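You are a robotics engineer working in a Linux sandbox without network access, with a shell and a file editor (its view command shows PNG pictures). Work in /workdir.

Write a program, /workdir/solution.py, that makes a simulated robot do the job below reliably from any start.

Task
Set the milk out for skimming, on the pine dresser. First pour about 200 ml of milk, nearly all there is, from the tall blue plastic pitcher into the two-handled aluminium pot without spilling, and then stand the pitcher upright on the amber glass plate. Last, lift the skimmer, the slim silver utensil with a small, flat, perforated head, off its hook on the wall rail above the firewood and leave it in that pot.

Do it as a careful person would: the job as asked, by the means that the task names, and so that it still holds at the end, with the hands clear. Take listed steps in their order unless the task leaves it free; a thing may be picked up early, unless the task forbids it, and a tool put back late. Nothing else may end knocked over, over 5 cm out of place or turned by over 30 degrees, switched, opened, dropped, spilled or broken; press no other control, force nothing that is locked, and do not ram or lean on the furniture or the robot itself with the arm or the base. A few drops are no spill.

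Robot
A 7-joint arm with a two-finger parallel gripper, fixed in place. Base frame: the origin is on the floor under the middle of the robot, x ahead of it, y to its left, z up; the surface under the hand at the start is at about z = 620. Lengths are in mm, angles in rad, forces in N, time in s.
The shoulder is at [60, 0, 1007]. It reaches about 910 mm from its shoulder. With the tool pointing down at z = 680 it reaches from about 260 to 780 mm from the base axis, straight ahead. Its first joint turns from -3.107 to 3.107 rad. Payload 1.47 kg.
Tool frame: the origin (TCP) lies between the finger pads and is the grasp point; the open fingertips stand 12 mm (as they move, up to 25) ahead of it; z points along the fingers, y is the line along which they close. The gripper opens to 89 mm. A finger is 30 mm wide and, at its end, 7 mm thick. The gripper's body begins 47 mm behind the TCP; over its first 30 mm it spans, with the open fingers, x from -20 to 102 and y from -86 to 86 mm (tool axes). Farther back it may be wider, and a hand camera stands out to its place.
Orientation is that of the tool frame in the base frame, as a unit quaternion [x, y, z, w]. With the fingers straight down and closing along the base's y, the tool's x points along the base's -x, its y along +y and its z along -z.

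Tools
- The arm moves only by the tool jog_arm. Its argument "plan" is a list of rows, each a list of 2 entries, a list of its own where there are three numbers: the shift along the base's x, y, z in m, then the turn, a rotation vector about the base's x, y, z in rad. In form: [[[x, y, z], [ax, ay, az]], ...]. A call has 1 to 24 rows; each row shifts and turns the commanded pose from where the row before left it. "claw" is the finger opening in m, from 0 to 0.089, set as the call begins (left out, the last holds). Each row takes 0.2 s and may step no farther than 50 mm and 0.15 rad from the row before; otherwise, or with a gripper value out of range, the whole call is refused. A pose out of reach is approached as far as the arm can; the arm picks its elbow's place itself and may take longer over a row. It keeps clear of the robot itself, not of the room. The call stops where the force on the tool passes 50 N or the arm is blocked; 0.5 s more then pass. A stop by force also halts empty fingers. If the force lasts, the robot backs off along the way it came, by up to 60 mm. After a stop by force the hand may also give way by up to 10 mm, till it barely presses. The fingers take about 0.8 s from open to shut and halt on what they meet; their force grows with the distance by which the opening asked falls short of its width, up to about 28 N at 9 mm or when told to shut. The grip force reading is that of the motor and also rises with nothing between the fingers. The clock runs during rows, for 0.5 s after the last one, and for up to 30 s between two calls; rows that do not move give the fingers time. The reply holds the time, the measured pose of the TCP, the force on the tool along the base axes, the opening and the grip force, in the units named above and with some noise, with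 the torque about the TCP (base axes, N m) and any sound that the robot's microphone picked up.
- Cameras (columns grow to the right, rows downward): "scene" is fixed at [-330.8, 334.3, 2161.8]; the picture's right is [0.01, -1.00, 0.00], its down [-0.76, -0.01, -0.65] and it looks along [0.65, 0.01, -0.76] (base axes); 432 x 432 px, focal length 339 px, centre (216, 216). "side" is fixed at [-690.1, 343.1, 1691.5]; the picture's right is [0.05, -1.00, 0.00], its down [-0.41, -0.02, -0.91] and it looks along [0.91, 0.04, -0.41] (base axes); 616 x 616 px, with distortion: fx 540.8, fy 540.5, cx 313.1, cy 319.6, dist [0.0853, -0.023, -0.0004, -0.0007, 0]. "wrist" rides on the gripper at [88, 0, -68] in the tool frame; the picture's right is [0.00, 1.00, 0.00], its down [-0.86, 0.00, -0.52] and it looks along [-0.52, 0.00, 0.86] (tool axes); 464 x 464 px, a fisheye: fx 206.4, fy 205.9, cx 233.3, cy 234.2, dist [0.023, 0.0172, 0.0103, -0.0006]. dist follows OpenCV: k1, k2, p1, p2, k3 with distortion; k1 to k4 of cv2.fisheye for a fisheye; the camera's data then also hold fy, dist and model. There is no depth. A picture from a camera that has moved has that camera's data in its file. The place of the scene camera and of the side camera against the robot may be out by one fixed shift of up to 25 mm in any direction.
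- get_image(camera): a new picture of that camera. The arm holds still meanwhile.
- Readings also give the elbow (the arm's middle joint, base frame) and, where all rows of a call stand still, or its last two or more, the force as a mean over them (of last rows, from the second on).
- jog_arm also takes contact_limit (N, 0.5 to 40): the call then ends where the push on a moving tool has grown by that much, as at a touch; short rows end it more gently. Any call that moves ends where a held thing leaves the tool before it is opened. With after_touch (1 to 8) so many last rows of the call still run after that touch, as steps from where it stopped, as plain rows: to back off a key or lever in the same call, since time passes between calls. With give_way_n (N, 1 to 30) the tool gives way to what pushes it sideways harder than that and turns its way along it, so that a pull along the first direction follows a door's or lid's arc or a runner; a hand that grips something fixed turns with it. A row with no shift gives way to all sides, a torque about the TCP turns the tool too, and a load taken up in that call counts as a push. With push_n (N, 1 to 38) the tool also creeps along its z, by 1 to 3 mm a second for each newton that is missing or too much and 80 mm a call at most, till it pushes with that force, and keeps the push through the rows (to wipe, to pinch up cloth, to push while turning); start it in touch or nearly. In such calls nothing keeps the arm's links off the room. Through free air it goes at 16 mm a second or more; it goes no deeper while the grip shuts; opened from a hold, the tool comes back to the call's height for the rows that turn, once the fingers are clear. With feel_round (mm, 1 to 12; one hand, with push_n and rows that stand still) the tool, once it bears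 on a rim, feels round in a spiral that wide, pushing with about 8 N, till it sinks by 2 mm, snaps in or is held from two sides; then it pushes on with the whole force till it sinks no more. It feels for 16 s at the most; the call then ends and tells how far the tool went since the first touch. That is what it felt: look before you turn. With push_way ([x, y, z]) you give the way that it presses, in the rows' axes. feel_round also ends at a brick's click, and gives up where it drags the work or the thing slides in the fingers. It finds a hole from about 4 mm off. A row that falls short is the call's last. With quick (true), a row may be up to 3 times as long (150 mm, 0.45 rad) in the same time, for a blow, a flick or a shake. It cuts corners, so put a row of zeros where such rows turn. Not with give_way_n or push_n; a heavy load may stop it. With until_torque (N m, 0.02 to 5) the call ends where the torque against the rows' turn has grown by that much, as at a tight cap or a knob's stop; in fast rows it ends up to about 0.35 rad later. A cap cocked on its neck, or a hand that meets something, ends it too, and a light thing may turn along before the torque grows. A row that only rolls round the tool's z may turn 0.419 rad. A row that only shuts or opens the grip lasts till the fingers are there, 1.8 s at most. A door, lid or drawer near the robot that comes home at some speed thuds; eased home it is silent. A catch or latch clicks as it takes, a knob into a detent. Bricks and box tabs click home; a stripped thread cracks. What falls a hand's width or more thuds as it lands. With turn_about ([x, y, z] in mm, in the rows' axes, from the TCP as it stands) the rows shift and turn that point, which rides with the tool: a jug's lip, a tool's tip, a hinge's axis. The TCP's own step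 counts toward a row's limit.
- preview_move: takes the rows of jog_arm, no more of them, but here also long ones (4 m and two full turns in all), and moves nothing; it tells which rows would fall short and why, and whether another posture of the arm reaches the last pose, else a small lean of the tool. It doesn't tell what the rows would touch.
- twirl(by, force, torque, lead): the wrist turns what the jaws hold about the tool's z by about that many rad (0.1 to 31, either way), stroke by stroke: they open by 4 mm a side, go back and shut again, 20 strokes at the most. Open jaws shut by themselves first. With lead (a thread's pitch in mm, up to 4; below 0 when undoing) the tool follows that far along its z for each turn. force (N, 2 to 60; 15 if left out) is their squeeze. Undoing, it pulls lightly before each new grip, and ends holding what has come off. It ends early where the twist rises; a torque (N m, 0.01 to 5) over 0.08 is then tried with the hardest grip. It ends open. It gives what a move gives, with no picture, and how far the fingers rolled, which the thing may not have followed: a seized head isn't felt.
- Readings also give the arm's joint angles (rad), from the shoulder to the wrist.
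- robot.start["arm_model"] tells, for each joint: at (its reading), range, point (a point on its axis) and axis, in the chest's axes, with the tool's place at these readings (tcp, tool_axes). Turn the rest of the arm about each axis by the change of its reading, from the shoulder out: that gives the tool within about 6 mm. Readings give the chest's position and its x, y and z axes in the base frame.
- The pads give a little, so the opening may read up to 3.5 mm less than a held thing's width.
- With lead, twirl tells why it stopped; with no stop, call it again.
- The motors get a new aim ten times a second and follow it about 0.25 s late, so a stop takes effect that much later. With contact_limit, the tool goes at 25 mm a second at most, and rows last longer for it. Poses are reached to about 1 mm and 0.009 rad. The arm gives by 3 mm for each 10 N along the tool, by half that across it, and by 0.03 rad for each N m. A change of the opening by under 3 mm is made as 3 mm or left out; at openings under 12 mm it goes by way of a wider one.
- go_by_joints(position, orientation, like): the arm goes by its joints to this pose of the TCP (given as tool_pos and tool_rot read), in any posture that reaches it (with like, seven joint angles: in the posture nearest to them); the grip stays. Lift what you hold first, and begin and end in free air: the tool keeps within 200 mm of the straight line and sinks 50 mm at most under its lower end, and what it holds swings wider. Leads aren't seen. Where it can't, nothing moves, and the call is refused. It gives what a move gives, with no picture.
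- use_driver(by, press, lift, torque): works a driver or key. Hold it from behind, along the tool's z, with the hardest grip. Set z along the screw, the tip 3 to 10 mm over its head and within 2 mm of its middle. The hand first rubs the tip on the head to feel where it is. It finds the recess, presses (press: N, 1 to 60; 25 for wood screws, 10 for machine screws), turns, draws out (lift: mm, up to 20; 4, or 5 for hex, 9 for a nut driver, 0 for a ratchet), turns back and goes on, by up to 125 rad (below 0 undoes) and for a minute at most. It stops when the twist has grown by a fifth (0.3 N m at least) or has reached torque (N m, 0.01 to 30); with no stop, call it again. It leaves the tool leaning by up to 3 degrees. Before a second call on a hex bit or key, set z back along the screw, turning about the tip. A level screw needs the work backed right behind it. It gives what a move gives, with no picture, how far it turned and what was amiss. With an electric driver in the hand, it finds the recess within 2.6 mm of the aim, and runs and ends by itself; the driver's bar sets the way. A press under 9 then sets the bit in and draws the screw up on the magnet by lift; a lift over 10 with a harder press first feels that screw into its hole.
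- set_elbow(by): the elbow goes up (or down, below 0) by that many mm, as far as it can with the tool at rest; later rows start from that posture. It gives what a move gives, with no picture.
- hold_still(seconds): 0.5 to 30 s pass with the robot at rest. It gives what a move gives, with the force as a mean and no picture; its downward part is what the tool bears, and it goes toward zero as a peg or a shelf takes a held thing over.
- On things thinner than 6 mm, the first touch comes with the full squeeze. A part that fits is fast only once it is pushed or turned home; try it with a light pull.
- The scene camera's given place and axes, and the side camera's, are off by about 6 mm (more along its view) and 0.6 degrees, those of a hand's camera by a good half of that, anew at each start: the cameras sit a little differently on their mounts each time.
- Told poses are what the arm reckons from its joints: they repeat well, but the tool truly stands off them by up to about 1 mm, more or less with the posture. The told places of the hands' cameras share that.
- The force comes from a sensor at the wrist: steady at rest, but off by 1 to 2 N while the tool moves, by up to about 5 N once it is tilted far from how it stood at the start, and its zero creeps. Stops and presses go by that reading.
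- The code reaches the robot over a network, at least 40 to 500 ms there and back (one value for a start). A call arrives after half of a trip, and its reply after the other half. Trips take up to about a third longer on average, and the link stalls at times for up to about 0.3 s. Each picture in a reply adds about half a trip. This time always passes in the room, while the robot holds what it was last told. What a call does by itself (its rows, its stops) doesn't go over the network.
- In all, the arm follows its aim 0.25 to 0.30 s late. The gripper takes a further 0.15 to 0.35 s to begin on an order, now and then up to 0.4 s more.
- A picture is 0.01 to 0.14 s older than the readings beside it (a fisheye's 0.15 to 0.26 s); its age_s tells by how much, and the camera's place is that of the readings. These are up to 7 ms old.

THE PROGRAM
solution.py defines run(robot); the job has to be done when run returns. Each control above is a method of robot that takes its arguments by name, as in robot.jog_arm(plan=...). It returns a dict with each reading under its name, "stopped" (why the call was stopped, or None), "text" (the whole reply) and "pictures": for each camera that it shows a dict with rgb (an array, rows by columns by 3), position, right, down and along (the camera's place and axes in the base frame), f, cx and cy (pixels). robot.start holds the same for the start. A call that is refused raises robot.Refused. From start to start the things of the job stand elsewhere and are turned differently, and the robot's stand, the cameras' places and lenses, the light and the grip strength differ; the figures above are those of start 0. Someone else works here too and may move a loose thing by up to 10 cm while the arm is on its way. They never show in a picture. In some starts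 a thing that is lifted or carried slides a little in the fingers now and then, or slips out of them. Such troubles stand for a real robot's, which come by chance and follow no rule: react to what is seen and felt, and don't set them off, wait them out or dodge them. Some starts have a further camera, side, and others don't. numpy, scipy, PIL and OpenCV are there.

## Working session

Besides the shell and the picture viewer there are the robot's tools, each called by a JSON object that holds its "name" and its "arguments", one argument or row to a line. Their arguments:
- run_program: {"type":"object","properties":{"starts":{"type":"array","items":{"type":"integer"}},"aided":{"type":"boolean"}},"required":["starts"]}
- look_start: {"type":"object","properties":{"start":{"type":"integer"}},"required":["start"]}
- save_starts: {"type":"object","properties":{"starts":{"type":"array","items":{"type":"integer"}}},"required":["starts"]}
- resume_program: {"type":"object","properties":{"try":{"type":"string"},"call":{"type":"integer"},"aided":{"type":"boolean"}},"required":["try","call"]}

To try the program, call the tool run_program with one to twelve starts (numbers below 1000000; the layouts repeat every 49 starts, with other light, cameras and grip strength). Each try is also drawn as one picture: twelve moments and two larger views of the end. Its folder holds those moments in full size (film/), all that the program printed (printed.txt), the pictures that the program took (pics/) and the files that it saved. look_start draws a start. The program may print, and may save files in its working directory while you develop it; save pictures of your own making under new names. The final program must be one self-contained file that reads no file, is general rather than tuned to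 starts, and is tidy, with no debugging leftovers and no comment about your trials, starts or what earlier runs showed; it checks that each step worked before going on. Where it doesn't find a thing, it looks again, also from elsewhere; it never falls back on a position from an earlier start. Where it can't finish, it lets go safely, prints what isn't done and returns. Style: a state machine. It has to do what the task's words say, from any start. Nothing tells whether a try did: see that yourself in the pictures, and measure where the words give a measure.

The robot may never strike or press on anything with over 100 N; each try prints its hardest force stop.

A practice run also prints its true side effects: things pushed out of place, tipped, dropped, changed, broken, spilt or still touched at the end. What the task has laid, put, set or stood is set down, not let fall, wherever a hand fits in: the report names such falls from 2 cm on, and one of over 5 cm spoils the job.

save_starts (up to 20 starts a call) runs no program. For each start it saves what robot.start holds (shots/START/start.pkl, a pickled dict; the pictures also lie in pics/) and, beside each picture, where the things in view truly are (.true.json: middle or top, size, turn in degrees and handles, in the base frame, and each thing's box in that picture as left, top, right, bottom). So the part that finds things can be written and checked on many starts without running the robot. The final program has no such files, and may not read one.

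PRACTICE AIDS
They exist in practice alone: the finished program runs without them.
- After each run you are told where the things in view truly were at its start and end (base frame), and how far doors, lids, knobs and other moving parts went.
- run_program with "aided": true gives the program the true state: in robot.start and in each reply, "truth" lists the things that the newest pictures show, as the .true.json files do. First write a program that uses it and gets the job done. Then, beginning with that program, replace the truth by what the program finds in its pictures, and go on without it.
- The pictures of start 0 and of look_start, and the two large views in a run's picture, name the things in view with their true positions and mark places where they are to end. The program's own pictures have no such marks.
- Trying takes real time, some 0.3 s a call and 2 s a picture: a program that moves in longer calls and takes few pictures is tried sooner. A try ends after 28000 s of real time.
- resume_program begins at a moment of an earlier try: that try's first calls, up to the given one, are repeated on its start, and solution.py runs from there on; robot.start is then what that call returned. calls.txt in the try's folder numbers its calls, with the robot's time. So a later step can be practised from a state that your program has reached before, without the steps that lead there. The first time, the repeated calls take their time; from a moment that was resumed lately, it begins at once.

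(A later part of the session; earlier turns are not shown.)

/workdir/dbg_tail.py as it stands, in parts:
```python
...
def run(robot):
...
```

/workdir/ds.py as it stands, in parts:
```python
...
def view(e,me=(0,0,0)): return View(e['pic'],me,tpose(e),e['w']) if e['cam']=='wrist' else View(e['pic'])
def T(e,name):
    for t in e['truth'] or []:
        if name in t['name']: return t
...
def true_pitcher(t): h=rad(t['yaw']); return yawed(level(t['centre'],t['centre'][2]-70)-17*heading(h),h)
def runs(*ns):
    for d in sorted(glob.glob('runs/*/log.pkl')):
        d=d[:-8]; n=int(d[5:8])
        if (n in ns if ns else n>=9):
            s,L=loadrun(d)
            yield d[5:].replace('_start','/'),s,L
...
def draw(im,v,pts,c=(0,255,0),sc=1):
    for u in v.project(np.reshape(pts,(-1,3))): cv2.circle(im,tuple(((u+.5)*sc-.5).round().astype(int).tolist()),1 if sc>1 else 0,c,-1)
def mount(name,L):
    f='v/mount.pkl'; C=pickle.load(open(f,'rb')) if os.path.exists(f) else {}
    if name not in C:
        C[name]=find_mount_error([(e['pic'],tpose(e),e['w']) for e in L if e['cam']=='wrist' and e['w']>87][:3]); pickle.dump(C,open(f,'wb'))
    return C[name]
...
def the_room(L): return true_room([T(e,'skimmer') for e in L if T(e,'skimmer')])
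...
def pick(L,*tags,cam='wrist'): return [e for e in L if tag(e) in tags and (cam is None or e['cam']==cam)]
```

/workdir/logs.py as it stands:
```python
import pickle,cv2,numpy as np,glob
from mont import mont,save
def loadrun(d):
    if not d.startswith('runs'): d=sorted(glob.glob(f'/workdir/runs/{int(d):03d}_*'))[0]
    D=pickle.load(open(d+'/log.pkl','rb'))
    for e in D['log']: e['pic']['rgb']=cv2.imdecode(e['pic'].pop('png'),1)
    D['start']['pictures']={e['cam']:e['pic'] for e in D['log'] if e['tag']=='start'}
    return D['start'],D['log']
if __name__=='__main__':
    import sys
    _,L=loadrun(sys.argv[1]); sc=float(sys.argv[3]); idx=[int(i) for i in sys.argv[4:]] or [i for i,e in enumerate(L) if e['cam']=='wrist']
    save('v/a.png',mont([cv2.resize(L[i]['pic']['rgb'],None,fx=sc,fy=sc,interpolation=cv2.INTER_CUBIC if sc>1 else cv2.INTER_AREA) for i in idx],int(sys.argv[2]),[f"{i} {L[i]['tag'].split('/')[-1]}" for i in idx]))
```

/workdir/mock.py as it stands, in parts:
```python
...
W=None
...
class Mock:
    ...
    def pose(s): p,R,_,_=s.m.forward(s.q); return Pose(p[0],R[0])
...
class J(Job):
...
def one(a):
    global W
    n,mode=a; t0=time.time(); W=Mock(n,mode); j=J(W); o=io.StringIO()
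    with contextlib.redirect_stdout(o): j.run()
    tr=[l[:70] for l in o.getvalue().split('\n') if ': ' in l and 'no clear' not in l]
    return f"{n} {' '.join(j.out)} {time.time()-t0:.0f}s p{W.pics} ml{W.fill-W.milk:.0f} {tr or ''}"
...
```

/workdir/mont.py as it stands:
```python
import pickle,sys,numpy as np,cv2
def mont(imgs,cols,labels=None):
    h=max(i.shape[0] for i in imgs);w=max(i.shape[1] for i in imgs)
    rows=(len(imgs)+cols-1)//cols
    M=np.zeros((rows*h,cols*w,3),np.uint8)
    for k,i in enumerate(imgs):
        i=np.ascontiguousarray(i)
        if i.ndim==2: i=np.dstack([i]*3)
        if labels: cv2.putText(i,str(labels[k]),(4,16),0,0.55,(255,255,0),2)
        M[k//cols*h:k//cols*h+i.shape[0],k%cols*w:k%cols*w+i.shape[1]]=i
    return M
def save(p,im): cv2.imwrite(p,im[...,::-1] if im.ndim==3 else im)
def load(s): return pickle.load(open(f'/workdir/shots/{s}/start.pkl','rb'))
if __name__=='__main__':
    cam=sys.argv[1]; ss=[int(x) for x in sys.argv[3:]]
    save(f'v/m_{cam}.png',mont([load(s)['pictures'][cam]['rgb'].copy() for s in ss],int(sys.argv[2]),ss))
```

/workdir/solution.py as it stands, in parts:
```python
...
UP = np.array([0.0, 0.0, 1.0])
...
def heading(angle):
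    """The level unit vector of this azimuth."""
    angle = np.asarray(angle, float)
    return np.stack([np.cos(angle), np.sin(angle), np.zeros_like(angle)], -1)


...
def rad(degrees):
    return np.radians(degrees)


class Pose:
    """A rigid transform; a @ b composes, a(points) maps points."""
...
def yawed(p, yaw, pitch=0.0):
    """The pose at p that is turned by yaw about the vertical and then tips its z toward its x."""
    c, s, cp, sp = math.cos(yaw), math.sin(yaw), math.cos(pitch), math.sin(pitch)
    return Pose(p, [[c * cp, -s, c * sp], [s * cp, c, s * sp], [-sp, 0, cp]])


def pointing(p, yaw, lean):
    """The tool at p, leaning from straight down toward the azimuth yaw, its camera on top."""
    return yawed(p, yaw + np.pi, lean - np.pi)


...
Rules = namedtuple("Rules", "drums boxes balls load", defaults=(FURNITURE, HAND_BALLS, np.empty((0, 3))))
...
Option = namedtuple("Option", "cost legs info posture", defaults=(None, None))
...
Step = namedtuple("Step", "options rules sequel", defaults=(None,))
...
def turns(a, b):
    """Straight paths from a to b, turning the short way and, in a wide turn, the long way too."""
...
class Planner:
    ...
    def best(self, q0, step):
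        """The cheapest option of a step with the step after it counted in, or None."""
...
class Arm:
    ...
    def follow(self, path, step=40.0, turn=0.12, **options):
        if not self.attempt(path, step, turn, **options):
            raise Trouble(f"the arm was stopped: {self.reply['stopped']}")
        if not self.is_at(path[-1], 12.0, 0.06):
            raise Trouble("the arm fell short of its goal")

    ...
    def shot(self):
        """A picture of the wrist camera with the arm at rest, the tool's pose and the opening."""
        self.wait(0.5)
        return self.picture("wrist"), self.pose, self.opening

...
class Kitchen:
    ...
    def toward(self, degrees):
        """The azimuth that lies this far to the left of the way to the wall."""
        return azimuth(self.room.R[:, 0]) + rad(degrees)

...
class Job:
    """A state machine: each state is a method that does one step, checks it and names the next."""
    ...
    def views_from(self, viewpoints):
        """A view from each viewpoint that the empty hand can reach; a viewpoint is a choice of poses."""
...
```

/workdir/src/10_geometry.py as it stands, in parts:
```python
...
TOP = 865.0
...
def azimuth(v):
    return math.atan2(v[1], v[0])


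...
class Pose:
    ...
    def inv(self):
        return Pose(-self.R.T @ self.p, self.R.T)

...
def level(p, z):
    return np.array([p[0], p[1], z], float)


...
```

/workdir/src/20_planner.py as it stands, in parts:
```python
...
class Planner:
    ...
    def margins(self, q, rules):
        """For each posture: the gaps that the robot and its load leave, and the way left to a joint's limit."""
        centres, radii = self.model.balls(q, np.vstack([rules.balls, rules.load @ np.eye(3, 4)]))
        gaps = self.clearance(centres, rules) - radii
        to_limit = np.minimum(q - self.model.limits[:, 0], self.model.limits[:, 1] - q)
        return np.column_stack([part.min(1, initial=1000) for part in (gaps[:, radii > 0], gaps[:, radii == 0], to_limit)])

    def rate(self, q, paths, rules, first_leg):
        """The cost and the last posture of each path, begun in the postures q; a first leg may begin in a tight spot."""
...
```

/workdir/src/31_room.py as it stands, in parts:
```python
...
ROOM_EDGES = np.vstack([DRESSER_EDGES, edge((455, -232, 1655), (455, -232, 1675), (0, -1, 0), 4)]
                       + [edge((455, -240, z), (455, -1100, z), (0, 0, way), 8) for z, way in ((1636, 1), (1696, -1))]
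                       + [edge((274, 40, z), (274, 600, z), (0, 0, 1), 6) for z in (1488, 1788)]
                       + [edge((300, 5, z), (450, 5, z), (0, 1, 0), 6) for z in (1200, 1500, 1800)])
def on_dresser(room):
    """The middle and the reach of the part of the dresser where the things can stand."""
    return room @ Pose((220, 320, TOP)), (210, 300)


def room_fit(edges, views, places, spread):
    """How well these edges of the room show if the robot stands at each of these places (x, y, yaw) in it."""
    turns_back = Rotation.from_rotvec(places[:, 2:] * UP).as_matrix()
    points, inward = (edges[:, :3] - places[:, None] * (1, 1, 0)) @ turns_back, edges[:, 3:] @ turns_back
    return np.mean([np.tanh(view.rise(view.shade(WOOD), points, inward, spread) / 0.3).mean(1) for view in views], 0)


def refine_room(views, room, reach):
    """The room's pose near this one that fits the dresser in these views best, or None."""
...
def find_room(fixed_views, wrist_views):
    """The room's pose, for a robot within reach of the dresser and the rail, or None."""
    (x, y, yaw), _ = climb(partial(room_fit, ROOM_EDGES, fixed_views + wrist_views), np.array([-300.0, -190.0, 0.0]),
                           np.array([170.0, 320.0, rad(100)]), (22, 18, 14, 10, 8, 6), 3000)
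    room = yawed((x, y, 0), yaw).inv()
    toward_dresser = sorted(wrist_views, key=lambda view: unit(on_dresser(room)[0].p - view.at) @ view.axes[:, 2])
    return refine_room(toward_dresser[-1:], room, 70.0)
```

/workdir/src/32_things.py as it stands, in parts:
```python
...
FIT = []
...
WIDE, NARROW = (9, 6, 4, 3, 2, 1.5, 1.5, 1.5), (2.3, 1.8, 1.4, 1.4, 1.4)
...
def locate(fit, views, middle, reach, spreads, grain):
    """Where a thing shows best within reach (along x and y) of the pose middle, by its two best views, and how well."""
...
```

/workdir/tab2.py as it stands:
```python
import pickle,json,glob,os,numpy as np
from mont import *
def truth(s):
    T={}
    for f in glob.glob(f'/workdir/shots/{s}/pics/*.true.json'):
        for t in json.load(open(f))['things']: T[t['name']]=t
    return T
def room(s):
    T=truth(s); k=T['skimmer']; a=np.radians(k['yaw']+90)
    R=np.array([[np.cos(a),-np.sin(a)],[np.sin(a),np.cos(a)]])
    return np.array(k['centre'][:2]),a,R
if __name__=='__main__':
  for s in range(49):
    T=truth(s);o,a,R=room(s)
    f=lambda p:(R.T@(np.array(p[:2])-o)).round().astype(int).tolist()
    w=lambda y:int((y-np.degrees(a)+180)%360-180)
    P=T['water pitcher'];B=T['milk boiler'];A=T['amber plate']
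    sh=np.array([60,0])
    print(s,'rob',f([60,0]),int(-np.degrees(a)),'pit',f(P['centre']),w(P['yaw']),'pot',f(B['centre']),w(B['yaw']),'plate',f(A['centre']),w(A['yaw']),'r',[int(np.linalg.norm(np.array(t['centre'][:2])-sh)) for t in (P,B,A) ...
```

{"name": "run_program", "arguments": {
  "starts": [62,69,76,88],
  "aided": true
}}

```text
start 62: the program ran to its end; ended at 425 s after 264 calls; force stops 0; side effects: none; picture: runs/013_start62/film.png
truly, at the start (base frame, mm): water pitcher middle [661.0, 136.0, 935.0], turned -50.0 degrees; milk boiler middle [604.0, -124.0, 930.0], turned 132.0 degrees; amber plate middle [853.0, -47.0, 877.0], turned 45.0 degrees; skimmer middle [244.0, -711.0, 1453.0], turned -135.0 degrees; enamel mug middle [655.0, -255.0, 1239.0], turned -135.0 degrees; enamel mug middle [772.0, -138.0, 1239.0], turned -136.0 degrees
truly, at the end (base frame, mm): water pitcher middle [845.0, -30.0, 939.0], turned 120.0 degrees; milk boiler middle [604.0, -125.0, 930.0], turned 132.0 degrees; amber plate middle [853.0, -47.0, 877.0], turned 45.0 degrees; skimmer middle [622.0, -65.0, 993.0], turned -15.0 degrees; enamel mug middle [655.0, -255.0, 1239.0], turned -135.0 degrees; enamel mug middle [772.0, -138.0, 1239.0], turned -136.0 degrees; preserve jar middle [733.0, -177.0, 1550.0], turned -141.0 degrees; enamel mug middle [892.0, -21.0, 1239.0], turned -135.0 degrees; preserve jar middle [653.0, -258.0, 1575.0], turned -137.0 degrees; preserve jar middle [817.0, -93.0, 1550.0], turned -147.0 degrees
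truly, parts that move: dresser top drawer slides from 0 (shut) to 304 (open) mm: 0 at the start, 0 to 0 on the way, 0 at the end
155 ml poured at a tilt of 81 degrees
196 ml poured at a tilt of 85 degrees
done (about 196 ml poured)
calls 264 pics 61 cpu 45 t 424.7

start 69: the program ran to its end; ended at 379 s after 227 calls; force stops 0; side effects: none; picture: runs/013_start69/film.png
truly, at the start (base frame, mm): water pitcher middle [680.0, 84.0, 935.0], turned 168.0 degrees; milk boiler middle [545.0, -95.0, 930.0], turned -28.0 degrees; amber plate middle [855.0, -49.0, 877.0], turned 45.0 degrees; skimmer middle [244.0, -711.0, 1453.0], turned -135.0 degrees; enamel mug middle [655.0, -255.0, 1239.0], turned -135.0 degrees; enamel mug middle [772.0, -138.0, 1239.0], turned -136.0 degrees
truly, at the end (base frame, mm): water pitcher middle [841.0, -39.0, 939.0], turned 150.0 degrees; milk boiler middle [545.0, -96.0, 930.0], turned -28.0 degrees; amber plate middle [855.0, -49.0, 877.0], turned 45.0 degrees; skimmer middle [589.0, -53.0, 992.0], turned -43.0 degrees; enamel mug middle [655.0, -255.0, 1239.0], turned -135.0 degrees; enamel mug middle [772.0, -138.0, 1239.0], turned -136.0 degrees; preserve jar middle [733.0, -177.0, 1550.0], turned -141.0 degrees; preserve jar middle [653.0, -258.0, 1575.0], turned -137.0 degrees; enamel mug middle [892.0, -21.0, 1239.0], turned -135.0 degrees; preserve jar middle [817.0, -93.0, 1550.0], turned -147.0 degrees
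truly, parts that move: dresser top drawer slides from 0 (shut) to 304 (open) mm: 0 at the start, 0 to 0 on the way, 0 at the end
130 ml poured at a tilt of 81 degrees
216 ml poured at a tilt of 88 degrees
done (about 216 ml poured)
calls 227 pics 49 cpu 28 t 378.7

start 76: the program ran to its end; ended at 390 s after 236 calls; force stops 0; side effects: none; picture: runs/013_start76/film.png
truly, at the start (base frame, mm): water pitcher middle [36.0, 437.0, 935.0], turned -135.0 degrees; milk boiler middle [173.0, 374.0, 930.0], turned 45.0 degrees; amber plate middle [141.0, 663.0, 877.0], turned 155.0 degrees; skimmer middle [817.0, 138.0, 1453.0], turned -45.0 degrees
truly, at the end (base frame, mm): water pitcher middle [133.0, 646.0, 939.0], turned -120.0 degrees; milk boiler middle [173.0, 374.0, 930.0], turned 45.0 degrees; amber plate middle [141.0, 663.0, 877.0], turned 155.0 degrees; skimmer middle [215.0, 328.0, 994.0], turned 41.0 degrees; enamel mug middle [361.0, 549.0, 1239.0], turned -45.0 degrees; enamel mug middle [244.0, 666.0, 1239.0], turned -46.0 degrees; preserve jar middle [364.0, 547.0, 1575.0], turned -47.0 degrees; preserve jar middle [283.0, 627.0, 1550.0], turned -51.0 degrees; preserve jar middle [199.0, 711.0, 1550.0], turned -57.0 degrees
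truly, parts that move: dresser top drawer slides from 0 (shut) to 304 (open) mm: 0 at the start, 0 to 0 on the way, 0 at the end
122 ml poured at a tilt of 81 degrees
204 ml poured at a tilt of 88 degrees
the pitcher has slid in the fingers by up to 10 mm
done (about 204 ml poured)
calls 236 pics 52 cpu 43 t 389.3

start 88: the program ran to its end; ended at 216 s after 107 calls; force stops 0; side effects: none; picture: runs/013_start88/film.png
truly, at the start (base frame, mm): water pitcher middle [666.0, 133.0, 935.0], turned -64.0 degrees; milk boiler middle [530.0, -197.0, 930.0], turned -13.0 degrees; amber plate middle [817.0, -31.0, 877.0], turned 45.0 degrees; skimmer middle [209.0, -747.0, 1453.0], turned -135.0 degrees; enamel mug middle [737.0, -173.0, 1239.0], turned -136.0 degrees; enamel mug middle [620.0, -291.0, 1239.0], turned -135.0 degrees; enamel mug middle [856.0, -57.0, 1239.0], turned -135.0 degrees
truly, at the end (base frame, mm): water pitcher middle [666.0, 133.0, 935.0], turned -64.0 degrees; milk boiler middle [530.0, -197.0, 930.0], turned -13.0 degrees; amber plate middle [817.0, -31.0, 877.0], turned 45.0 degrees; skimmer middle [209.0, -747.0, 1453.0], turned -135.0 degrees; enamel mug middle [737.0, -173.0, 1239.0], turned -136.0 degrees; enamel mug middle [620.0, -291.0, 1239.0], turned -135.0 degrees
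survey: the pot, the plate and the upright pitcher are not all seen
survey: the pot, the plate and the upright pitcher are not all seen
survey: the pot, the plate and the upright pitcher are not all seen
survey: the pot, the plate and the upright pitcher are not all seen
survey: the pot, the plate and the upright pitcher are not all seen
survey: the pot, the plate and the upright pitcher are not all seen
not done: pour the milk; stand the pitcher on the plate; leave the skimmer in the pot (about 0 ml poured)
calls 107 pics 35 cpu 51 t 216.1
```

```bash
cd /workdir && cat > t1.py <<'E'
from ds import *
for n,s,L in runs(13):
    if '88' not in n: continue
    room=the_room(L); me=mount(n,L)
    es=pick(L,'survey')[:5]; vs=[view(e,me) for e in es]
    print([room.inv()(e['tool_pos']) for e in es])
    P=true_pitcher(T(L[0],'pitcher') or T(es[0],'pitcher')); pot=level(T(es[0],'boiler')['centre'],TOP); pl=level(T(es[0],'plate')['centre'],TOP)
    print('room',room.inv()(P.p),room.inv()(pot),room.inv()(pl))
    for k in (2,3,5):
        r=refine_room(vs[:k],room,35.); print(k,'room fit',FIT,[ (locate(f,vs[:k],*on_dresser(room),w,g)[0]-t, round(float(locate(f,vs[:k],*on_dresser(room),w,g)[1]),2)) for f,w,g,t in((pitcher_fit,WIDE,150,P.p),(pot_fit,NARROW,30,pot),(plate_fit,NARROW,40,pl))])
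    fixed=[view(e) for e in L[:3] if e['cam']!='wrist']; wr=[view(e,me) for e in L if e['cam']=='wrist'][:3]
    r=find_room(fixed,wr); print('found',r and (r.inv().p-room.inv().p),FIT)
    save('v/a.png',mont([e['pic']['rgb'] for e in [e for e in L if e['cam']=='wrist'][:6]],3))
E
OMP_NUM_THREADS=1 python t1.py; cat m2.txt
```

```text
[array([ -28.1,  430.2, 1200.5]), array([  54.5,  301.7, 1199.8]), array([  -0.6,  589.9, 1200.4]), array([  71.1,  472.1, 1199.8]), array([ -34.1,  230.3, 1200.3])]
room [ 86.8 430.9 865. ] [240.1  95.9 865. ] [325.6 416.2 865. ]
2 room fit [np.float32(0.4504701)] [(array([1.7, 2.3, 0. ]), 1.05), (array([2.3, 2.9, 0. ]), 0.79), (array([1.5, 4.2, 0. ]), 0.49)]
3 room fit [np.float32(0.40148303)] [(array([1.7, 2.3, 0. ]), 1.05), (array([2.2, 3. , 0. ]), 0.79), (array([1.2, 5.6, 0. ]), 0.59)]
5 room fit [np.float32(0.40216517)] [(array([2. , 4.2, 0. ]), 1.02), (array([2.6, 3.1, 0. ]), 0.81), (array([1.4, 4.8, 0. ]), 0.59)]
found [  27.4 -165.5    0. ] [np.float32(0.39003965)]
0 rim 5 pour 1 <pot to 264,116> down 0 rim 9 pour 5 asid 11 hand 9 plat 5 <slide> plat 11 look 5 [J2.7] skim 25 pot 10 L27 [J1.0] 19s p67 ml206 ['pour: the pot is not where it was']
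1 rim 10 pour 4 <slide> pour 2 <slide> down 0 rim 7 pour 3 <slide> asid 6 <plate to 294,322> hand 11 plat 3 <slide> plat 3 down 12 hand 5 plat 0 [J3.3] skim 7 pot 1 L34 <slide> <slide> <slide> pot 0 L42 7s p80 ml195 ['bring_to_pot: the pitcher is about to slip out', 'stand_on_plate: the plate is not where it was']
2 rim 8 pour 2 <slide> pour 1 <pot to 276,132> <slide> down 3 rim 26 pour 21 asid 11 hand 6 plat 1 <slide> plat 6 <slide> [J2.6] [J1.2] skim 25 pot 13 L20 <slide> <slide> pot 4 L20 35s p78 ml184 ['pour: the pot is not where it was']
3 rim 7 pour 3 <pot to 160,149> down 1 rim 5 pour 1 <slide> pour 0 <slide> asid 5 hand 5 plat 1 [J3.2] [J1.6] skim 8 pot 1 L34 <slide> 10s p75 ml190 ['pour: the pot is not where it was']
4 rim 7 pour 3 asid 3 hand 7 plat 0 [J2.0] skim 9 pot 3 L34 <slide> pot 1 L42 <slide> 10s p50 ml188 
5 rim 6 <plate to 331,314> pour 0 <slide> pour 0 <slide> down 5 FAIL(to the handle) rim 7 asid 4 hand 3 plat 0 <slide> plat 0 [J3.1] skim 10 pot 0 L42 <slide> 9s p61 ml186 ['set_aside: the pitcher is about to slip out']
6 rim 7 pour 2 <pot to 104,87> asid 3 hand 8 hand 8 plat 2 <slide> plat 3 [J3.3] skim 8 pot 1 L34 <slide> pot 1 L34 10s p64 ml188 ['take_by_handle: the pot is not where it was']
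7 rim 5 pour 1 asid 4 <slide> asid 4 hand 9 plat 6 <plate to 320,473> down 10 hand 5 plat 1 [J3.3] skim 8 pot 1 L34 <slide> 9s p69 ml197 ['stand_on_plate: the plate is not where it was']
8 rim 7 pour 2 <plate to 267,466> <slide> <slide> pour 3 asid 4 hand 7 plat 2 <slide> FAIL(to put the pitcher down) FAIL(to put the pitcher down) FAIL(to put the pitcher down) FAIL(to put the pitcher down) FAIL(to put the pitcher down) FAIL(to put the pitcher down) FAIL(to put the pitcher down) 7s p44 ml208 ['stand_on_plate: the plate is not where it was', 'not done: stand the pitcher on the plate; leave the skimmer in the pot']
9 rim 5 pour 0 <slide> asid 3 hand 8 plat 2 [J1.8] skim 9 pot 1 L34 5s p51 ml199 
10 rim 5 pour 0 <slide> <pot to 214,90> down 2 <slide> rim 5 pour 1 asid 3 [J1.1] hand 2 plat 0 [J2.6] skim 12 pot 7 L27 <slide> 9s p63 ml216 ['pour: the pot is not where it was']
11 rim 5 pour 0 <slide> pour 0 <slide> asid 2 hand 8 plat 1 <pot to 110,80> [J1.9] skim 11 pot 4 L34 <slide> <slide> pot 1 L34 14s p57 ml197 
12 rim 5 pour 0 <slide> asid 9 hand 9 plat 4 [J2.1] skim 18 pot 4 L34 <slide> pot 2 L27 <slide> pot 1 L34 30s p60 ml202 
13 rim 6 pour 2 <slide> asid 36 hand 2 plat 0 [J3.3] skim 14 pot 5 L34 <slide> <slide> <slide> pot 1 L34 14s p55 ml195 
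14 rim 6 pour 2 asid 4 hand 6 plat 2 <slide> plat 5 [J2.4] skim 12 pot 2 L27 16s p48 ml189 
15 rim 5 pour 0 asid 2 [J1.4] hand 2 plat 0 <slide> plat 0 [J2.5] skim 9 pot 3 L34 <slide> pot 1 L42 12s p52 ml196 
16 rim 5 pour 0 asid 3 hand 7 plat 2 look 5 [J2.1] skim 11 pot 3 L20 9s p55 ml199 
17 look 4 [J0.8] rim 5 pour 0 <pot to 180,109> <slide> down 1 rim 5 pour 0 asid 7 hand 6 plat 2 [J2.2] skim 16 pot 2 L27 [J0.1] 25s p63 ml190 ['pour: the pot is not where it was']
18 rim 5 pour 1 <slide> pour 0 <slide> <plate to 346,319> <slide> down 0 FAIL(to the handle) rim 7 asid 4 hand 6 plat 2 [J2.1] skim 12 pot 4 L34 <slide> <slide> pot 1 L34 12s p59 ml204 ['set_aside: the pitcher is about to slip out']
19 rim 5 pour 0 <plate to 292,424> <slide> <slide> asid 4 hand 5 plat 1 down 7 hand 5 plat 0 [J2.1] skim 9 pot 3 L34 10s p65 ml208 ['stand_on_plate: the plate is not where it was']
20 rim 5 pour 0 <pot to 117,130> down 1 rim 5 pour 0 <slide> asid 3 hand 3 plat 1 [J2.9] skim 9 pot 1 L34 <slide> pot 0 L42 14s p66 ml202 ['pour: the pot is not where it was']
21 rim 5 pour 0 <slide> <slide> pour 0 <slide> down 3 rim 5 pour 0 <slide> <plate to 307,355> asid 3 [J1.5] hand 2 plat 0 <slide> down 8 hand 2 plat 1 [J2.5] skim 8 pot 1 L34 <slide> <slide> pot 0 L42 <slide> 16s p76 ml198 ['bring_to_pot: the pitcher is about to slip out', 'stand_on_plate: the plate is not where it was']
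22 rim 8 pour 3 asid 2 hand 3 plat 0 <pot to 201,79> <slide> [J2.7] skim 7 pot 1 L27 9s p53 ml191 
23 rim 5 pour 0 <slide> <plate to 319,342> pour 0 <slide> asid 2 [J1.4] hand 2 plat 0 down 8 <slide> hand 3 plat 0 [J3.0] skim 12 pot 2 L27 12s p69 ml201 ['stand_on_plate: the plate is not where it was']
24 rim 5 pour 0 asid 4 hand 7 plat 2 <pot to 247,161> [J3.0] skim 12 pot 5 L34 <slide> pot 3 L34 9s p50 ml191 
25 rim 5 pour 1 <slide> pour 6 asid 6 hand 3 plat 1 <pot to 114,124> [J2.2] skim 12 pot 4 L34 <slide> <slide> pot 1 L34 <slide> 8s p63 ml199 
26 rim 5 pour 0 <slide> pour 0 <pot to 102,87> asid 2 <slide> hand 2 hand 4 plat 0 [J3.7] skim 8 pot 1 L34 <slide> pot 0 L42 10s p59 ml198 ['take_by_handle: the pot is not where it was']
27 rim 5 pour 1 <slide> pour 0 <pot to 169,129> <slide> <slide> down 0 rim 5 pour 0 asid 9 [J0.3] hand 8 plat 2 <slide> [J1.9] skim 17 pot 2 L27 look 9 19s p67 ml197 ['pour: the pot is not where it was']
28 rim 5 pour 0 <plate to 296,279> asid 10 hand 3 plat 1 down 8 [J0.3] hand 14 plat 9 [J3.2] skim 8 pot 1 L34 7s p71 ml208 ['stand_on_plate: the plate is not where it was']
29 rim 6 pour 2 <plate to 331,472> asid 3 [J1.5] hand 2 plat 0 down 4 hand 3 plat 2 [J2.5] skim 12 pot 3 L34 <slide> pot 2 L42 11s p67 ml198 ['stand_on_plate: the plate is not where it was']
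30 rim 6 pour 2 <slide> asid 3 hand 7 plat 2 <slide> [J1.9] skim 12 pot 4 L34 <slide> 6s p48 ml198 
31 rim 5 pour 0 <slide> <slide> <slide> pour 0 down 0 rim 5 pour 0 <pot to 94,122> down 1 rim 5 pour 1 <slide> pour 0 <slide> <slide> down 1 rim 5 pour 0 asid 2 [J2.0] hand 2 plat 0 [J3.2] skim 8 pot 1 L34 15s p97 ml195 ['bring_to_pot: the pitcher is about to slip out', 'pour: the pot is not where it was', 'bring_to_pot: the pitcher is about to slip out']
32 rim 5 pour 0 asid 4 hand 6 plat 2 [J2.2] skim 12 pot 4 L34 <slide> 6s p54 ml177 
33 rim 5 pour 0 <plate to 335,506> <slide> asid 4 hand 6 plat 2 down 14 look 10 hand 7 plat 2 [J3.3] skim 11 pot 4 L34 <slide> <slide> 8s p71 ml207 ['stand_on_plate: the plate is not where it was']
34 rim 5 pour 0 <slide> pour 0 <plate to 307,281> <slide> down 3 FAIL(to the handle) rim 15 asid 12 <slide> asid 11 hand 10 plat 4 <slide> <slide> plat 6 [J3.3] skim 8 pot 1 L34 <slide> pot 0 L42 <slide> <slide> pot 0 L42 pot 0 L42 <slide> <slide> pot 0 L42 162s p75 ml189 ['set_aside: the pitcher is about to slip out', "bring_skimmer: the skimmer has not come down on the pot's floor"]
35 rim 5 pour 0 <slide> <slide> asid 8 [J0.4] hand 8 plat 1 <pot to 110,137> [J1.7] skim 18 pot 6 L20 <slide> pot 2 L27 <slide> 20s p55 ml196 
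36 rim 5 pour 1 <slide> pour 1 <pot to 195,85> down 1 rim 5 pour 0 <slide> asid 2 <slide> down 4 hand 3 plat 0 [J3.0] skim 15 pot 6 L20 look 4 20s p73 ml179 ['pour: the pot is not where it was', 'set_aside: the pitcher has met something on its way down']
37 rim 6 pour 2 asid 3 hand 4 plat 1 <slide> plat 4 <slide> [J2.9] skim 11 pot 3 L20 <slide> <slide> pot 2 L34 <slide> 7s p49 ml195 
38 rim 5 pour 0 <slide> pour 0 <slide> down 1 rim 5 pour 2 <slide> pour 0 <pot to 196,107> down 0 rim 5 pour 1 <slide> asid 3 hand 7 plat 2 [J3.3] skim 9 pot 3 L34 <slide> pot 2 L42 15s p95 ml196 ['bring_to_pot: the pitcher is about to slip out', 'pour: the pot is not where it was']
39 rim 6 pour 1 <plate to 290,464> <slide> <slide> down 4 FAIL(to the handle) rim 8 asid 5 hand 5 plat 0 [J3.0] [J0.2] skim 17 pot 9 L20 <slide> <slide> 27s p67 ml197 ['set_aside: the pitcher is about to slip out']
40 rim 5 <plate to 299,414> pour 0 asid 3 [J1.1] hand 3 plat 0 down 6 hand 2 plat 1 <slide> [J2.5] skim 12 pot 4 L20 12s p57 ml192 ['stand_on_plate: the plate is not where it was']
41 rim 5 pour 0 <slide> asid 3 [J1.8] hand 2 plat 0 [J2.4] skim 8 pot 1 L34 10s p55 ml191 
42 rim 5 pour 0 <slide> pour 0 asid 3 hand 6 plat 2 <pot to 155,155> <slide> plat 2 [J2.0] skim 13 pot 4 L34 10s p55 ml191 
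43 rim 5 pour 0 <slide> <pot to 200,105> <slide> down 2 <slide> <slip> hand 11 plat 2 [J2.4] [J1.0] skim 14 pot 5 L27 <slide> <slide> 14s p53 ml196 ['set_aside: the pitcher is about to slip out', 'put_down: the arm was stopped: left']
44 rim 5 pour 0 <slide> <slide> asid 3 [J1.4] hand 2 plat 0 <pot to 85,112> [J2.6] skim 12 pot 2 L27 12s p55 ml196 
45 rim 6 pour 2 <slide> pour 1 <slide> asid 3 <slide> <slip> hand 8 plat 6 <slide> plat 5 <slide> [J0.8] [J2.5] skim 12 pot 6 L27 11s p51 ml192 ['set_aside: the arm was stopped: left']
46 rim 5 pour 0 <pot to 257,79> <slide> down 3 rim 7 pour 2 asid 3 hand 2 plat 0 [J2.9] skim 11 pot 4 L27 <slide> pot 3 L34 15s p67 ml204 ['pour: the pot is not where it was']
47 rim 5 pour 0 <slide> pour 0 <plate to 266,346> asid 2 hand 3 plat 0 down 9 <slide> hand 3 plat 0 [J2.9] skim 8 pot 1 L34 <slide> 11s p62 ml197 ['stand_on_plate: the plate is not where it was']
48 rim 5 pour 1 <slide> pour 0 <plate to 340,324> asid 8 hand 12 plat 9 down 9 [J1.5] hand 7 plat 3 [J2.6] skim 18 pot 4 L34 <slide> <slide> pot 1 L34 26s p71 ml192 ['stand_on_plate: the plate is not where it was']
```

View /workdir/v/a.png

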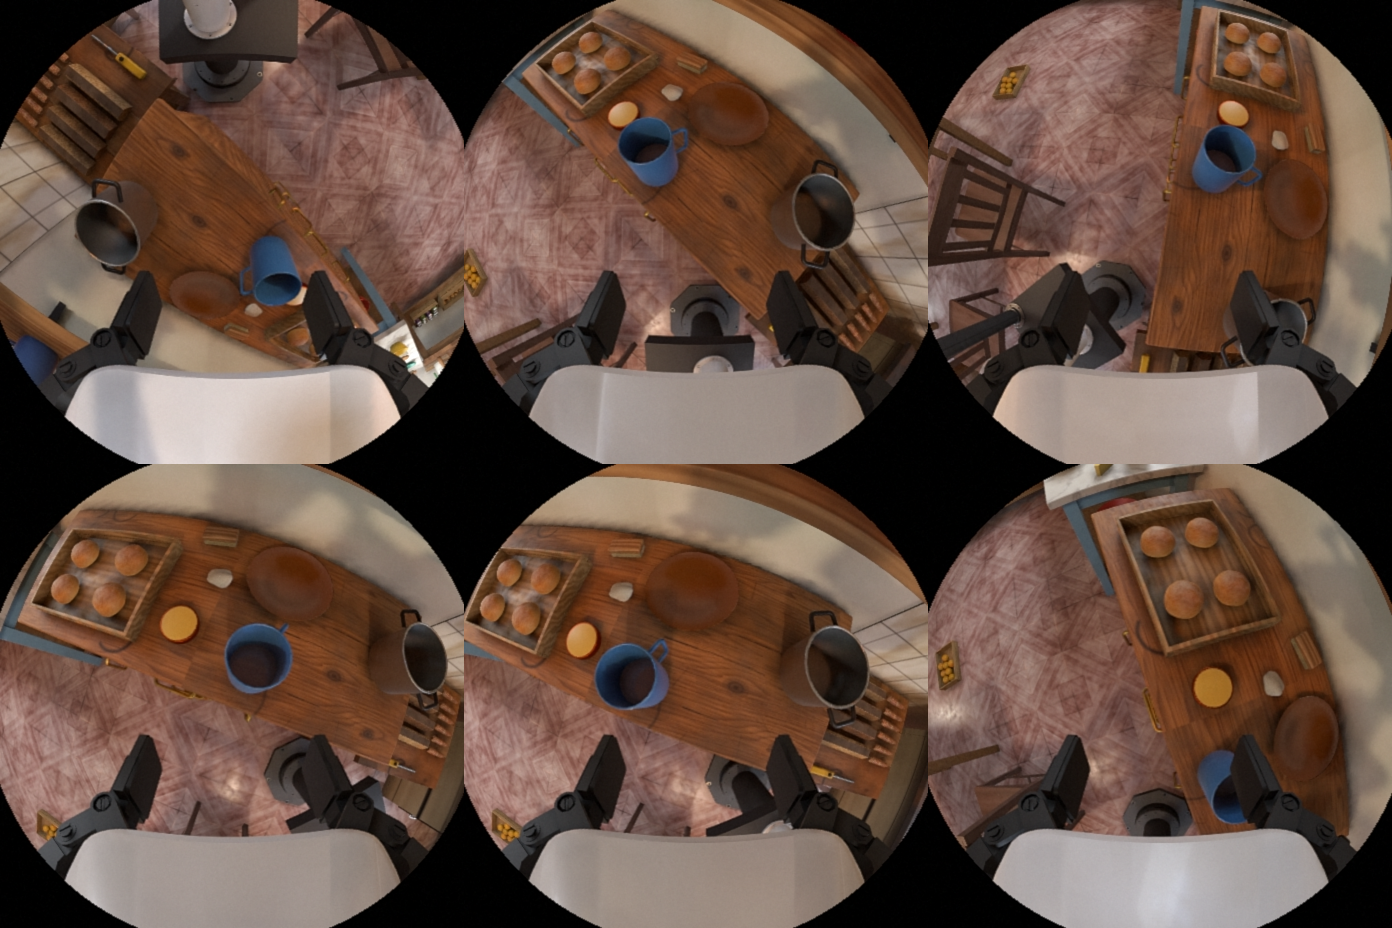

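```bash
cd /workdir && cat > t1.py <<'E'
from ds import *
ims=[]
for n,s,L in runs(12,13):
    if n not in('013/88','012/27','012/17'): continue
    room=the_room(L); me=mount(n,L); rb=room.inv(); tru=np.array([*rb.p[:2],azimuth(rb.R[:,0])])
    print(n,[(e['cam'],[round(float(room_fit(ROOM_EDGES,[view(e,me)],tru[None]+[0,dy,0],6)[0]),2) for dy in (0,-165)]) for e in L[:5]])
    for e in L[:3]:
        if e['cam']=='wrist': continue
        im=cv2.resize(e['pic']['rgb'],None,fx=1,fy=1); draw(im,view(e),room(ROOM_EDGES[:,:3]),sc=1.0001); ims.append(cv2.resize(im,(500,500)))
save('v/a.png',mont([ims[i] for i in (0,2,4,1,3,5)],3))
E
OMP_NUM_THREADS=1 python t1.py
```

```text
012/17 [('scene', [0.03, 0.05]), ('wrist', [0.15, 0.0]), ('side', [0.3, 0.17]), ('wrist', [0.26, 0.1]), ('wrist', [0.34, 0.27])]
012/27 [('scene', [0.01, -0.03]), ('wrist', [0.2, -0.0]), ('side', [0.31, 0.25]), ('wrist', [0.27, 0.07]), ('wrist', [0.37, 0.31])]
013/88 [('scene', [0.36, 0.3]), ('wrist', [0.1, 0.21]), ('side', [0.33, 0.25]), ('wrist', [0.32, 0.4]), ('wrist', [0.22, 0.25])]
```

View /workdir/v/a.png

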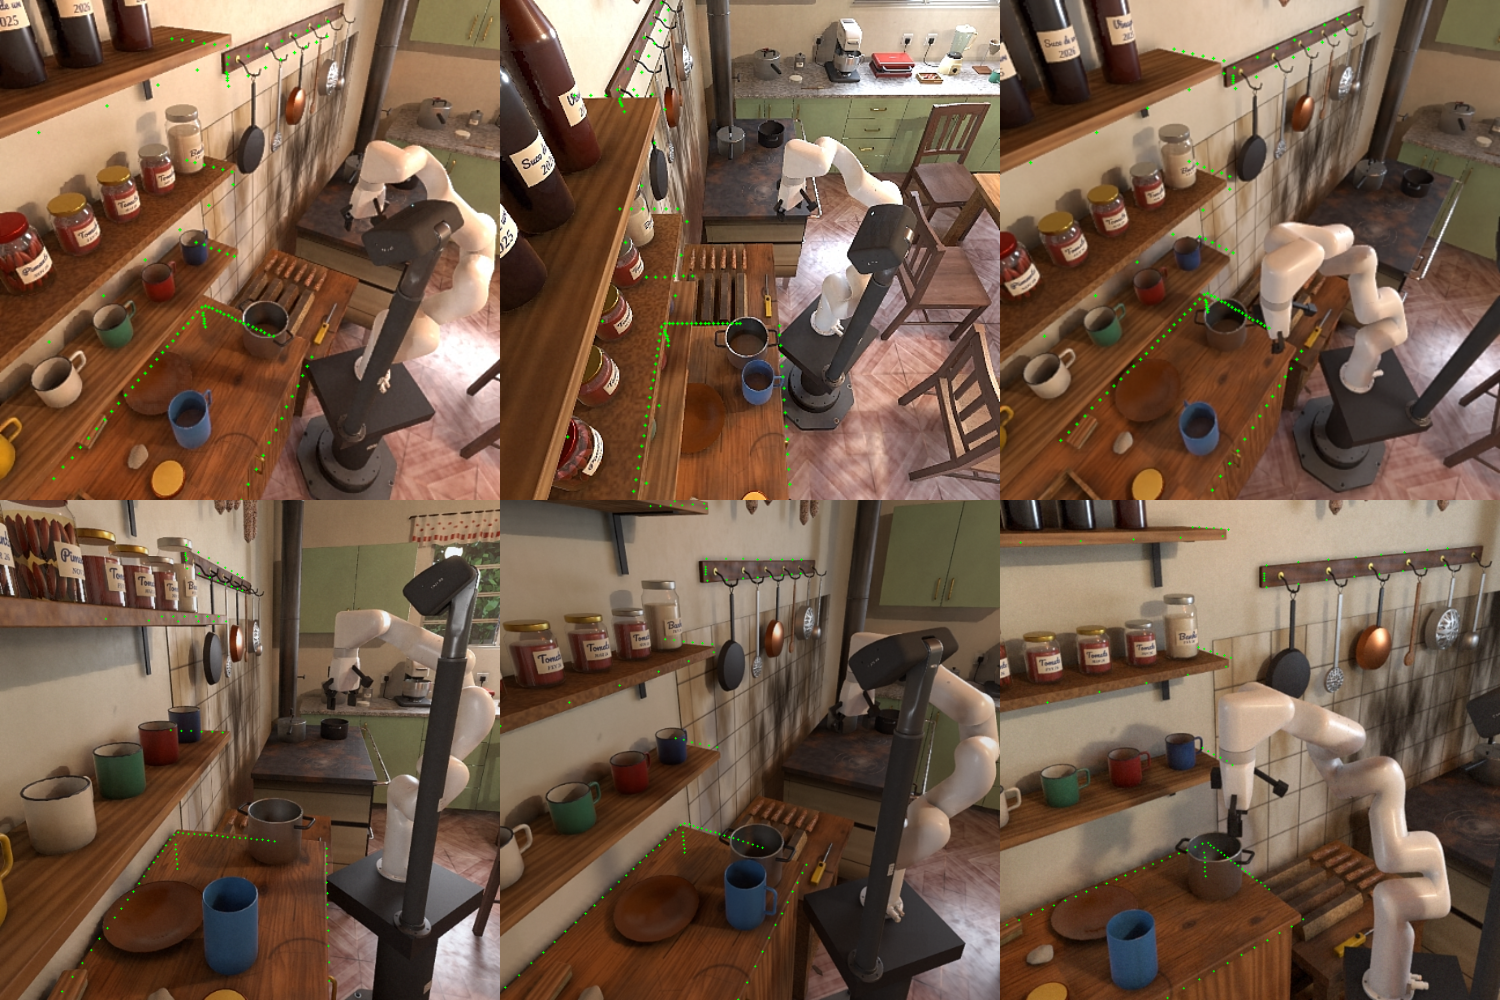

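```bash
cd /workdir && cat > exp_tail.py <<'E'

def _look(self):
    arm=self.arm
    for turn, lean, r, z in ((-25,95,370,1400),(35,95,370,1400),(55,35,326,1230),(0,35,326,1230)):
        p = (r*heading(rad(turn*.4*(lean>50))))+z*UP
        ways = [Option(0, [path]) for path in turns(arm.pose, pointing(p, rad(turn), rad(lean)))]
        way = self.planner.best(arm.joints, Step(ways, [Rules([], ())]))
        if way:
            arm.follow(way.legs[0][1:], claw=0.089); arm.shot()
        if 'V' in globals(): print(turn, way and round(way.cost,1), arm.joints)
    self.to_do=[]
Job.look_around=_look
E
cat > t2.py <<'E'
import mock
from mock import *
mock.V=1
exec(open('exp_tail.py').read(),mock.G)
mock.W=W=Mock(0,'plain'); J(W).run()
E
python t2.py; cat src/*.py exp_tail.py dbg_tail.py > solution.py
```

```text
-25 None [ 0.94 -0.67 -0.46  1.74 -0.3   2.   -2.71]
35 0.2 [ 0.09 -1.15  0.    2.43  1.26  0.55 -1.15]
55 0.1 [ 0.03 -0.84 -0.27  2.09  0.35  1.59 -1.08]
0 None [ 0.03 -0.84 -0.27  2.09  0.35  1.59 -1.08]
done (about 0 ml poured)
```

```bash
cd /workdir && cat > t2.py <<'E'
import mock
from mock import *
mock.W=W=Mock(0,'plain'); j=J(W); P=j.planner; r=Rules([],())
def go(q,a,seq):
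    for turn,lean,rr,z in seq:
        b=pointing(rr*heading(rad(turn*.4*(lean>50)))+z*UP,rad(turn),rad(lean)); paths=turns(a,b)
        c,qq=P.rate(np.array([q]*len(paths)),paths,r,True); i=c.argmin(); print((turn,lean),c,qq[i],P.margins(qq,r)[i])
        if c[i]<1000: q,a=qq[i],b
    print()
go(j.arm.joints,j.arm.pose,((35,95,370,1400),(55,35,326,1230),(0,35,326,1230)))
go(j.arm.joints,j.arm.pose,((35,95,370,1400),(-25,95,370,1400),(55,35,326,1230)))
go(j.arm.joints,j.arm.pose,((55,35,326,1230),(35,95,370,1400),(-25,95,370,1400),(0,35,326,1230)))
go(j.arm.joints,j.arm.pose,((0,35,326,1230),(55,35,326,1230)))
E
python t2.py
```

```text
(35, 95) [   0.2  1007.63] [ 0.09 -1.15  0.01  2.43  1.26  0.55 -1.15] [ 110.89 1000.      0.73]
(55, 35) [   0.1  1018.32] [ 0.04 -0.84 -0.28  2.09  0.34  1.59 -1.08] [ 110.61 1000.      1.07]
(0, 35) [2014.02] [-0.42 -1.09  0.13  2.26  0.3   1.37 -0.29] [  -4.81 1000.      0.9 ]

(35, 95) [   0.2  1007.63] [ 0.09 -1.15  0.01  2.43  1.26  0.55 -1.15] [ 110.89 1000.      0.73]
(-25, 95) [2013.38 1008.03] [ 3.04 -1.68 -0.19  2.54  2.62  2.34 -0.2 ] [ 182.92 1000.      0.02]
(55, 35) [   0.1  1018.32] [ 0.04 -0.84 -0.28  2.09  0.34  1.59 -1.08] [ 110.61 1000.      1.07]

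(55, 35) [   0.17 1008.23] [ 0.16 -0.86 -0.32  2.1   0.28  1.56 -1.01] [ 132.54 1000.      1.06]
(35, 95) [   0.12 1008.07] [ 0.27 -1.15 -0.04  2.45  1.1   0.41 -1.06] [ 133.76 1000.      0.71]
(-25, 95) [2014.13 1007.99] [ 3.04 -1.69 -0.27  2.5   2.49  2.31 -0.22] [ 181.21 1000.      0.02]
(0, 35) [2010.29 1014.42] [ 3.02 -1.14 -0.64  0.76  0.32  3.04 -2.89] [ 265.08 1000.      0.03]

(0, 35) [1009.59    0.84] [-0.27 -1.07  0.09  2.27  0.2   1.34 -0.19] [  30.83 1000.      0.89]
(55, 35) [0.08] [ 0.21 -0.88 -0.34  2.1   0.25  1.55 -0.98] [ 137.56 1000.      1.06]
```

```bash
cd /workdir && cat > t2.py <<'E'
import mock
from mock import *
mock.W=W=Mock(0,'plain'); j=J(W); P=j.planner; r=Rules([],())
def go(q,a,seq):
    for turn,lean,p in seq:
        b=pointing(p,rad(turn),rad(lean)); paths=turns(a,b)
        c,qq=P.rate(np.array([q]*len(paths)),paths,r,True); i=c.argmin(); print((turn,lean,p),c,qq[i],P.margins(qq,r)[i])
        if c[i]<1000: q,a=qq[i],b
    print()
H=(326,0,1230)
for y in (0,60,120):
  go(j.arm.joints,j.arm.pose,((40,95,(370,y,1400)),(5,95,(390,y,1400)),(20,35,H),(60,35,H),(110,35,H)))
E
python t2.py
```

```text
(40, 95, (370, 0, 1400)) [   0.19 1007.57] [ 0.07 -1.05 -0.3   2.33  1.18  0.86 -1.29] [ 118.76 1000.      0.83]
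(5, 95, (390, 0, 1400)) [6.] [-0.33 -1.13  0.2   2.43  1.24  0.32 -1.01] [  10.74 1000.      0.72]
(20, 35, (326, 0, 1230)) [2010.07 2059.46] [-0.38 -1.17  0.17  2.45  1.11  0.47 -0.91] [   1.95 1000.      0.71]
(60, 35, (326, 0, 1230)) [   3.39 2047.69] [-0.07 -0.77 -0.25  2.05  0.42  1.67 -1.23] [  89.16 1000.      1.11]
(110, 35, (326, 0, 1230)) [0.07] [ 0.3  -0.41 -0.53  1.69  0.38  2.09 -1.93] [ 162.05 1000.      1.01]

(40, 95, (370, 60, 1400)) [   0.19 1006.86] [ 0.12 -1.09 -0.15  2.38  1.24  0.7  -1.25] [ 119.64 1000.      0.78]
(5, 95, (390, 60, 1400)) [2025.71] [-0.35 -1.16  0.36  2.43  1.21  0.26 -0.83] [ -20.78 1000.      0.73]
(20, 35, (326, 0, 1230)) [   2.6  1009.06] [-0.33 -1.01  0.    2.23  0.38  1.43 -0.64] [  20.98 1000.      0.93]
(60, 35, (326, 0, 1230)) [0.35] [-0.   -0.79 -0.28  2.06  0.39  1.65 -1.2 ] [ 101.7 1000.     1.1]
(110, 35, (326, 0, 1230)) [0.07] [ 0.39 -0.43 -0.58  1.69  0.36  2.08 -1.9 ] [ 166.8  1000.      1.03]

(40, 95, (370, 120, 1400)) [   0.2  1007.85] [ 0.19 -1.08  0.01  2.4   1.31  0.52 -1.22] [ 123.94 1000.      0.76]
(5, 95, (390, 120, 1400)) [2025.89] [-0.29 -1.15  0.45  2.41  1.19  0.23 -0.74] [ -20.99 1000.      0.75]
(20, 35, (326, 0, 1230)) [   0.63 1008.77] [-0.29 -1.01 -0.01  2.24  0.35  1.42 -0.61] [  31.27 1000.      0.92]
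(60, 35, (326, 0, 1230)) [0.06] [ 0.04 -0.8  -0.3   2.06  0.36  1.64 -1.17] [ 111.09 1000.      1.1 ]
(110, 35, (326, 0, 1230)) [0.07] [ 0.46 -0.45 -0.62  1.69  0.34  2.07 -1.87] [ 169.88 1000.      1.04]
```

```bash
cd /workdir && cat > exp_tail.py <<'E'

def _look(self):
    arm=self.arm; kitchen=self.kitchen
    ways = [Option(0, [path]) for path in turns(arm.pose, pointing(self.home.pose.p, rad(55), rad(35)))]
    way = self.planner.best(arm.joints, Step(ways, [Rules([], ())]))
    arm.follow(way.legs[0][1:], claw=0.089); arm.shot(); arm.errors['wrist']=np.zeros(3)
    if 'V' in globals(): self.planner.room=W.room
    else:
        k=[t for t in self.robot.start['truth'] if t['name']=='skimmer'][0]
        self.planner.room=yawed((*k['centre'][:2],0),rad(k['yaw']+90))@Pose((-402,520,0))
    vp=[[pointing(kitchen.room((x, y, 1400)), kitchen.toward(turn), rad(lean)) for x in (100,) for turn in (10,-15,35) for lean in (95,80)] for y in (-170,-330,0)]
    vp+=[[pointing(kitchen.room((x, y, 1200)), kitchen.toward(turn), rad(lean)) for turn, lean in ((20, 32), (45, 32), (70, 32), (0, 32), (45, 45))] for x, y in ((10, 260), (90, 130))]
    for v in self.views_from(vp):
        if 'V' in globals(): self.out.append(f'{kitchen.room.inv()(arm.pose.p)[1]:.0f}:{np.degrees(azimuth(kitchen.room.R.T@arm.pose.R[:,2])):.0f},{np.degrees(np.arccos(-arm.pose.R[2,2])):.0f}')
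    self.to_do=[]
Job.look_around=_look
E
cat > t2.py <<'E'
import mock
from mock import *
mock.V=1
exec(open('exp_tail.py').read(),mock.G)
for n in (0,1,2,3,5,8,13,20,22,24,39,48): print(one((n,'plain')))
E
python t2.py; cat src/*.py exp_tail.py dbg_tail.py > solution.py
```

```text
0 -170:10,95 -330:10,95 -0:10,95 260:70,32 130:70,32 1s p6 ml0 
1 -170:10,95 -330:10,95 -0:10,80 260:20,32 130:20,32 1s p6 ml0 
2 -170:10,95 -330:10,95 0:10,95 260:20,32 130:20,32 1s p6 ml0 
3 -170:10,95 -330:10,95 -0:35,95 260:45,32 130:20,32 1s p6 ml0 
5 -170:10,95 -330:10,95 0:35,95 260:20,32 130:20,32 1s p6 ml0 
8 -170:10,95 -330:10,95 0:10,95 260:45,32 130:20,32 1s p6 ml0 
13 -170:10,95 -330:10,95 -0:10,80 260:20,32 130:20,32 1s p6 ml0 
20 -170:10,95 -330:10,95 -0:10,80 260:20,32 130:20,32 1s p6 ml0 
22 -170:10,95 -330:10,95 -0:10,80 260:20,32 130:20,32 1s p6 ml0 
24 -170:10,95 -330:10,95 -0:10,80 260:20,32 130:20,32 1s p6 ml0 
39 -170:10,95 -330:10,95 -0:10,80 260:20,32 130:20,32 1s p6 ml0 
48 -170:10,95 -330:10,95 -0:10,95 260:70,32 130:70,32 1s p6 ml0 
```

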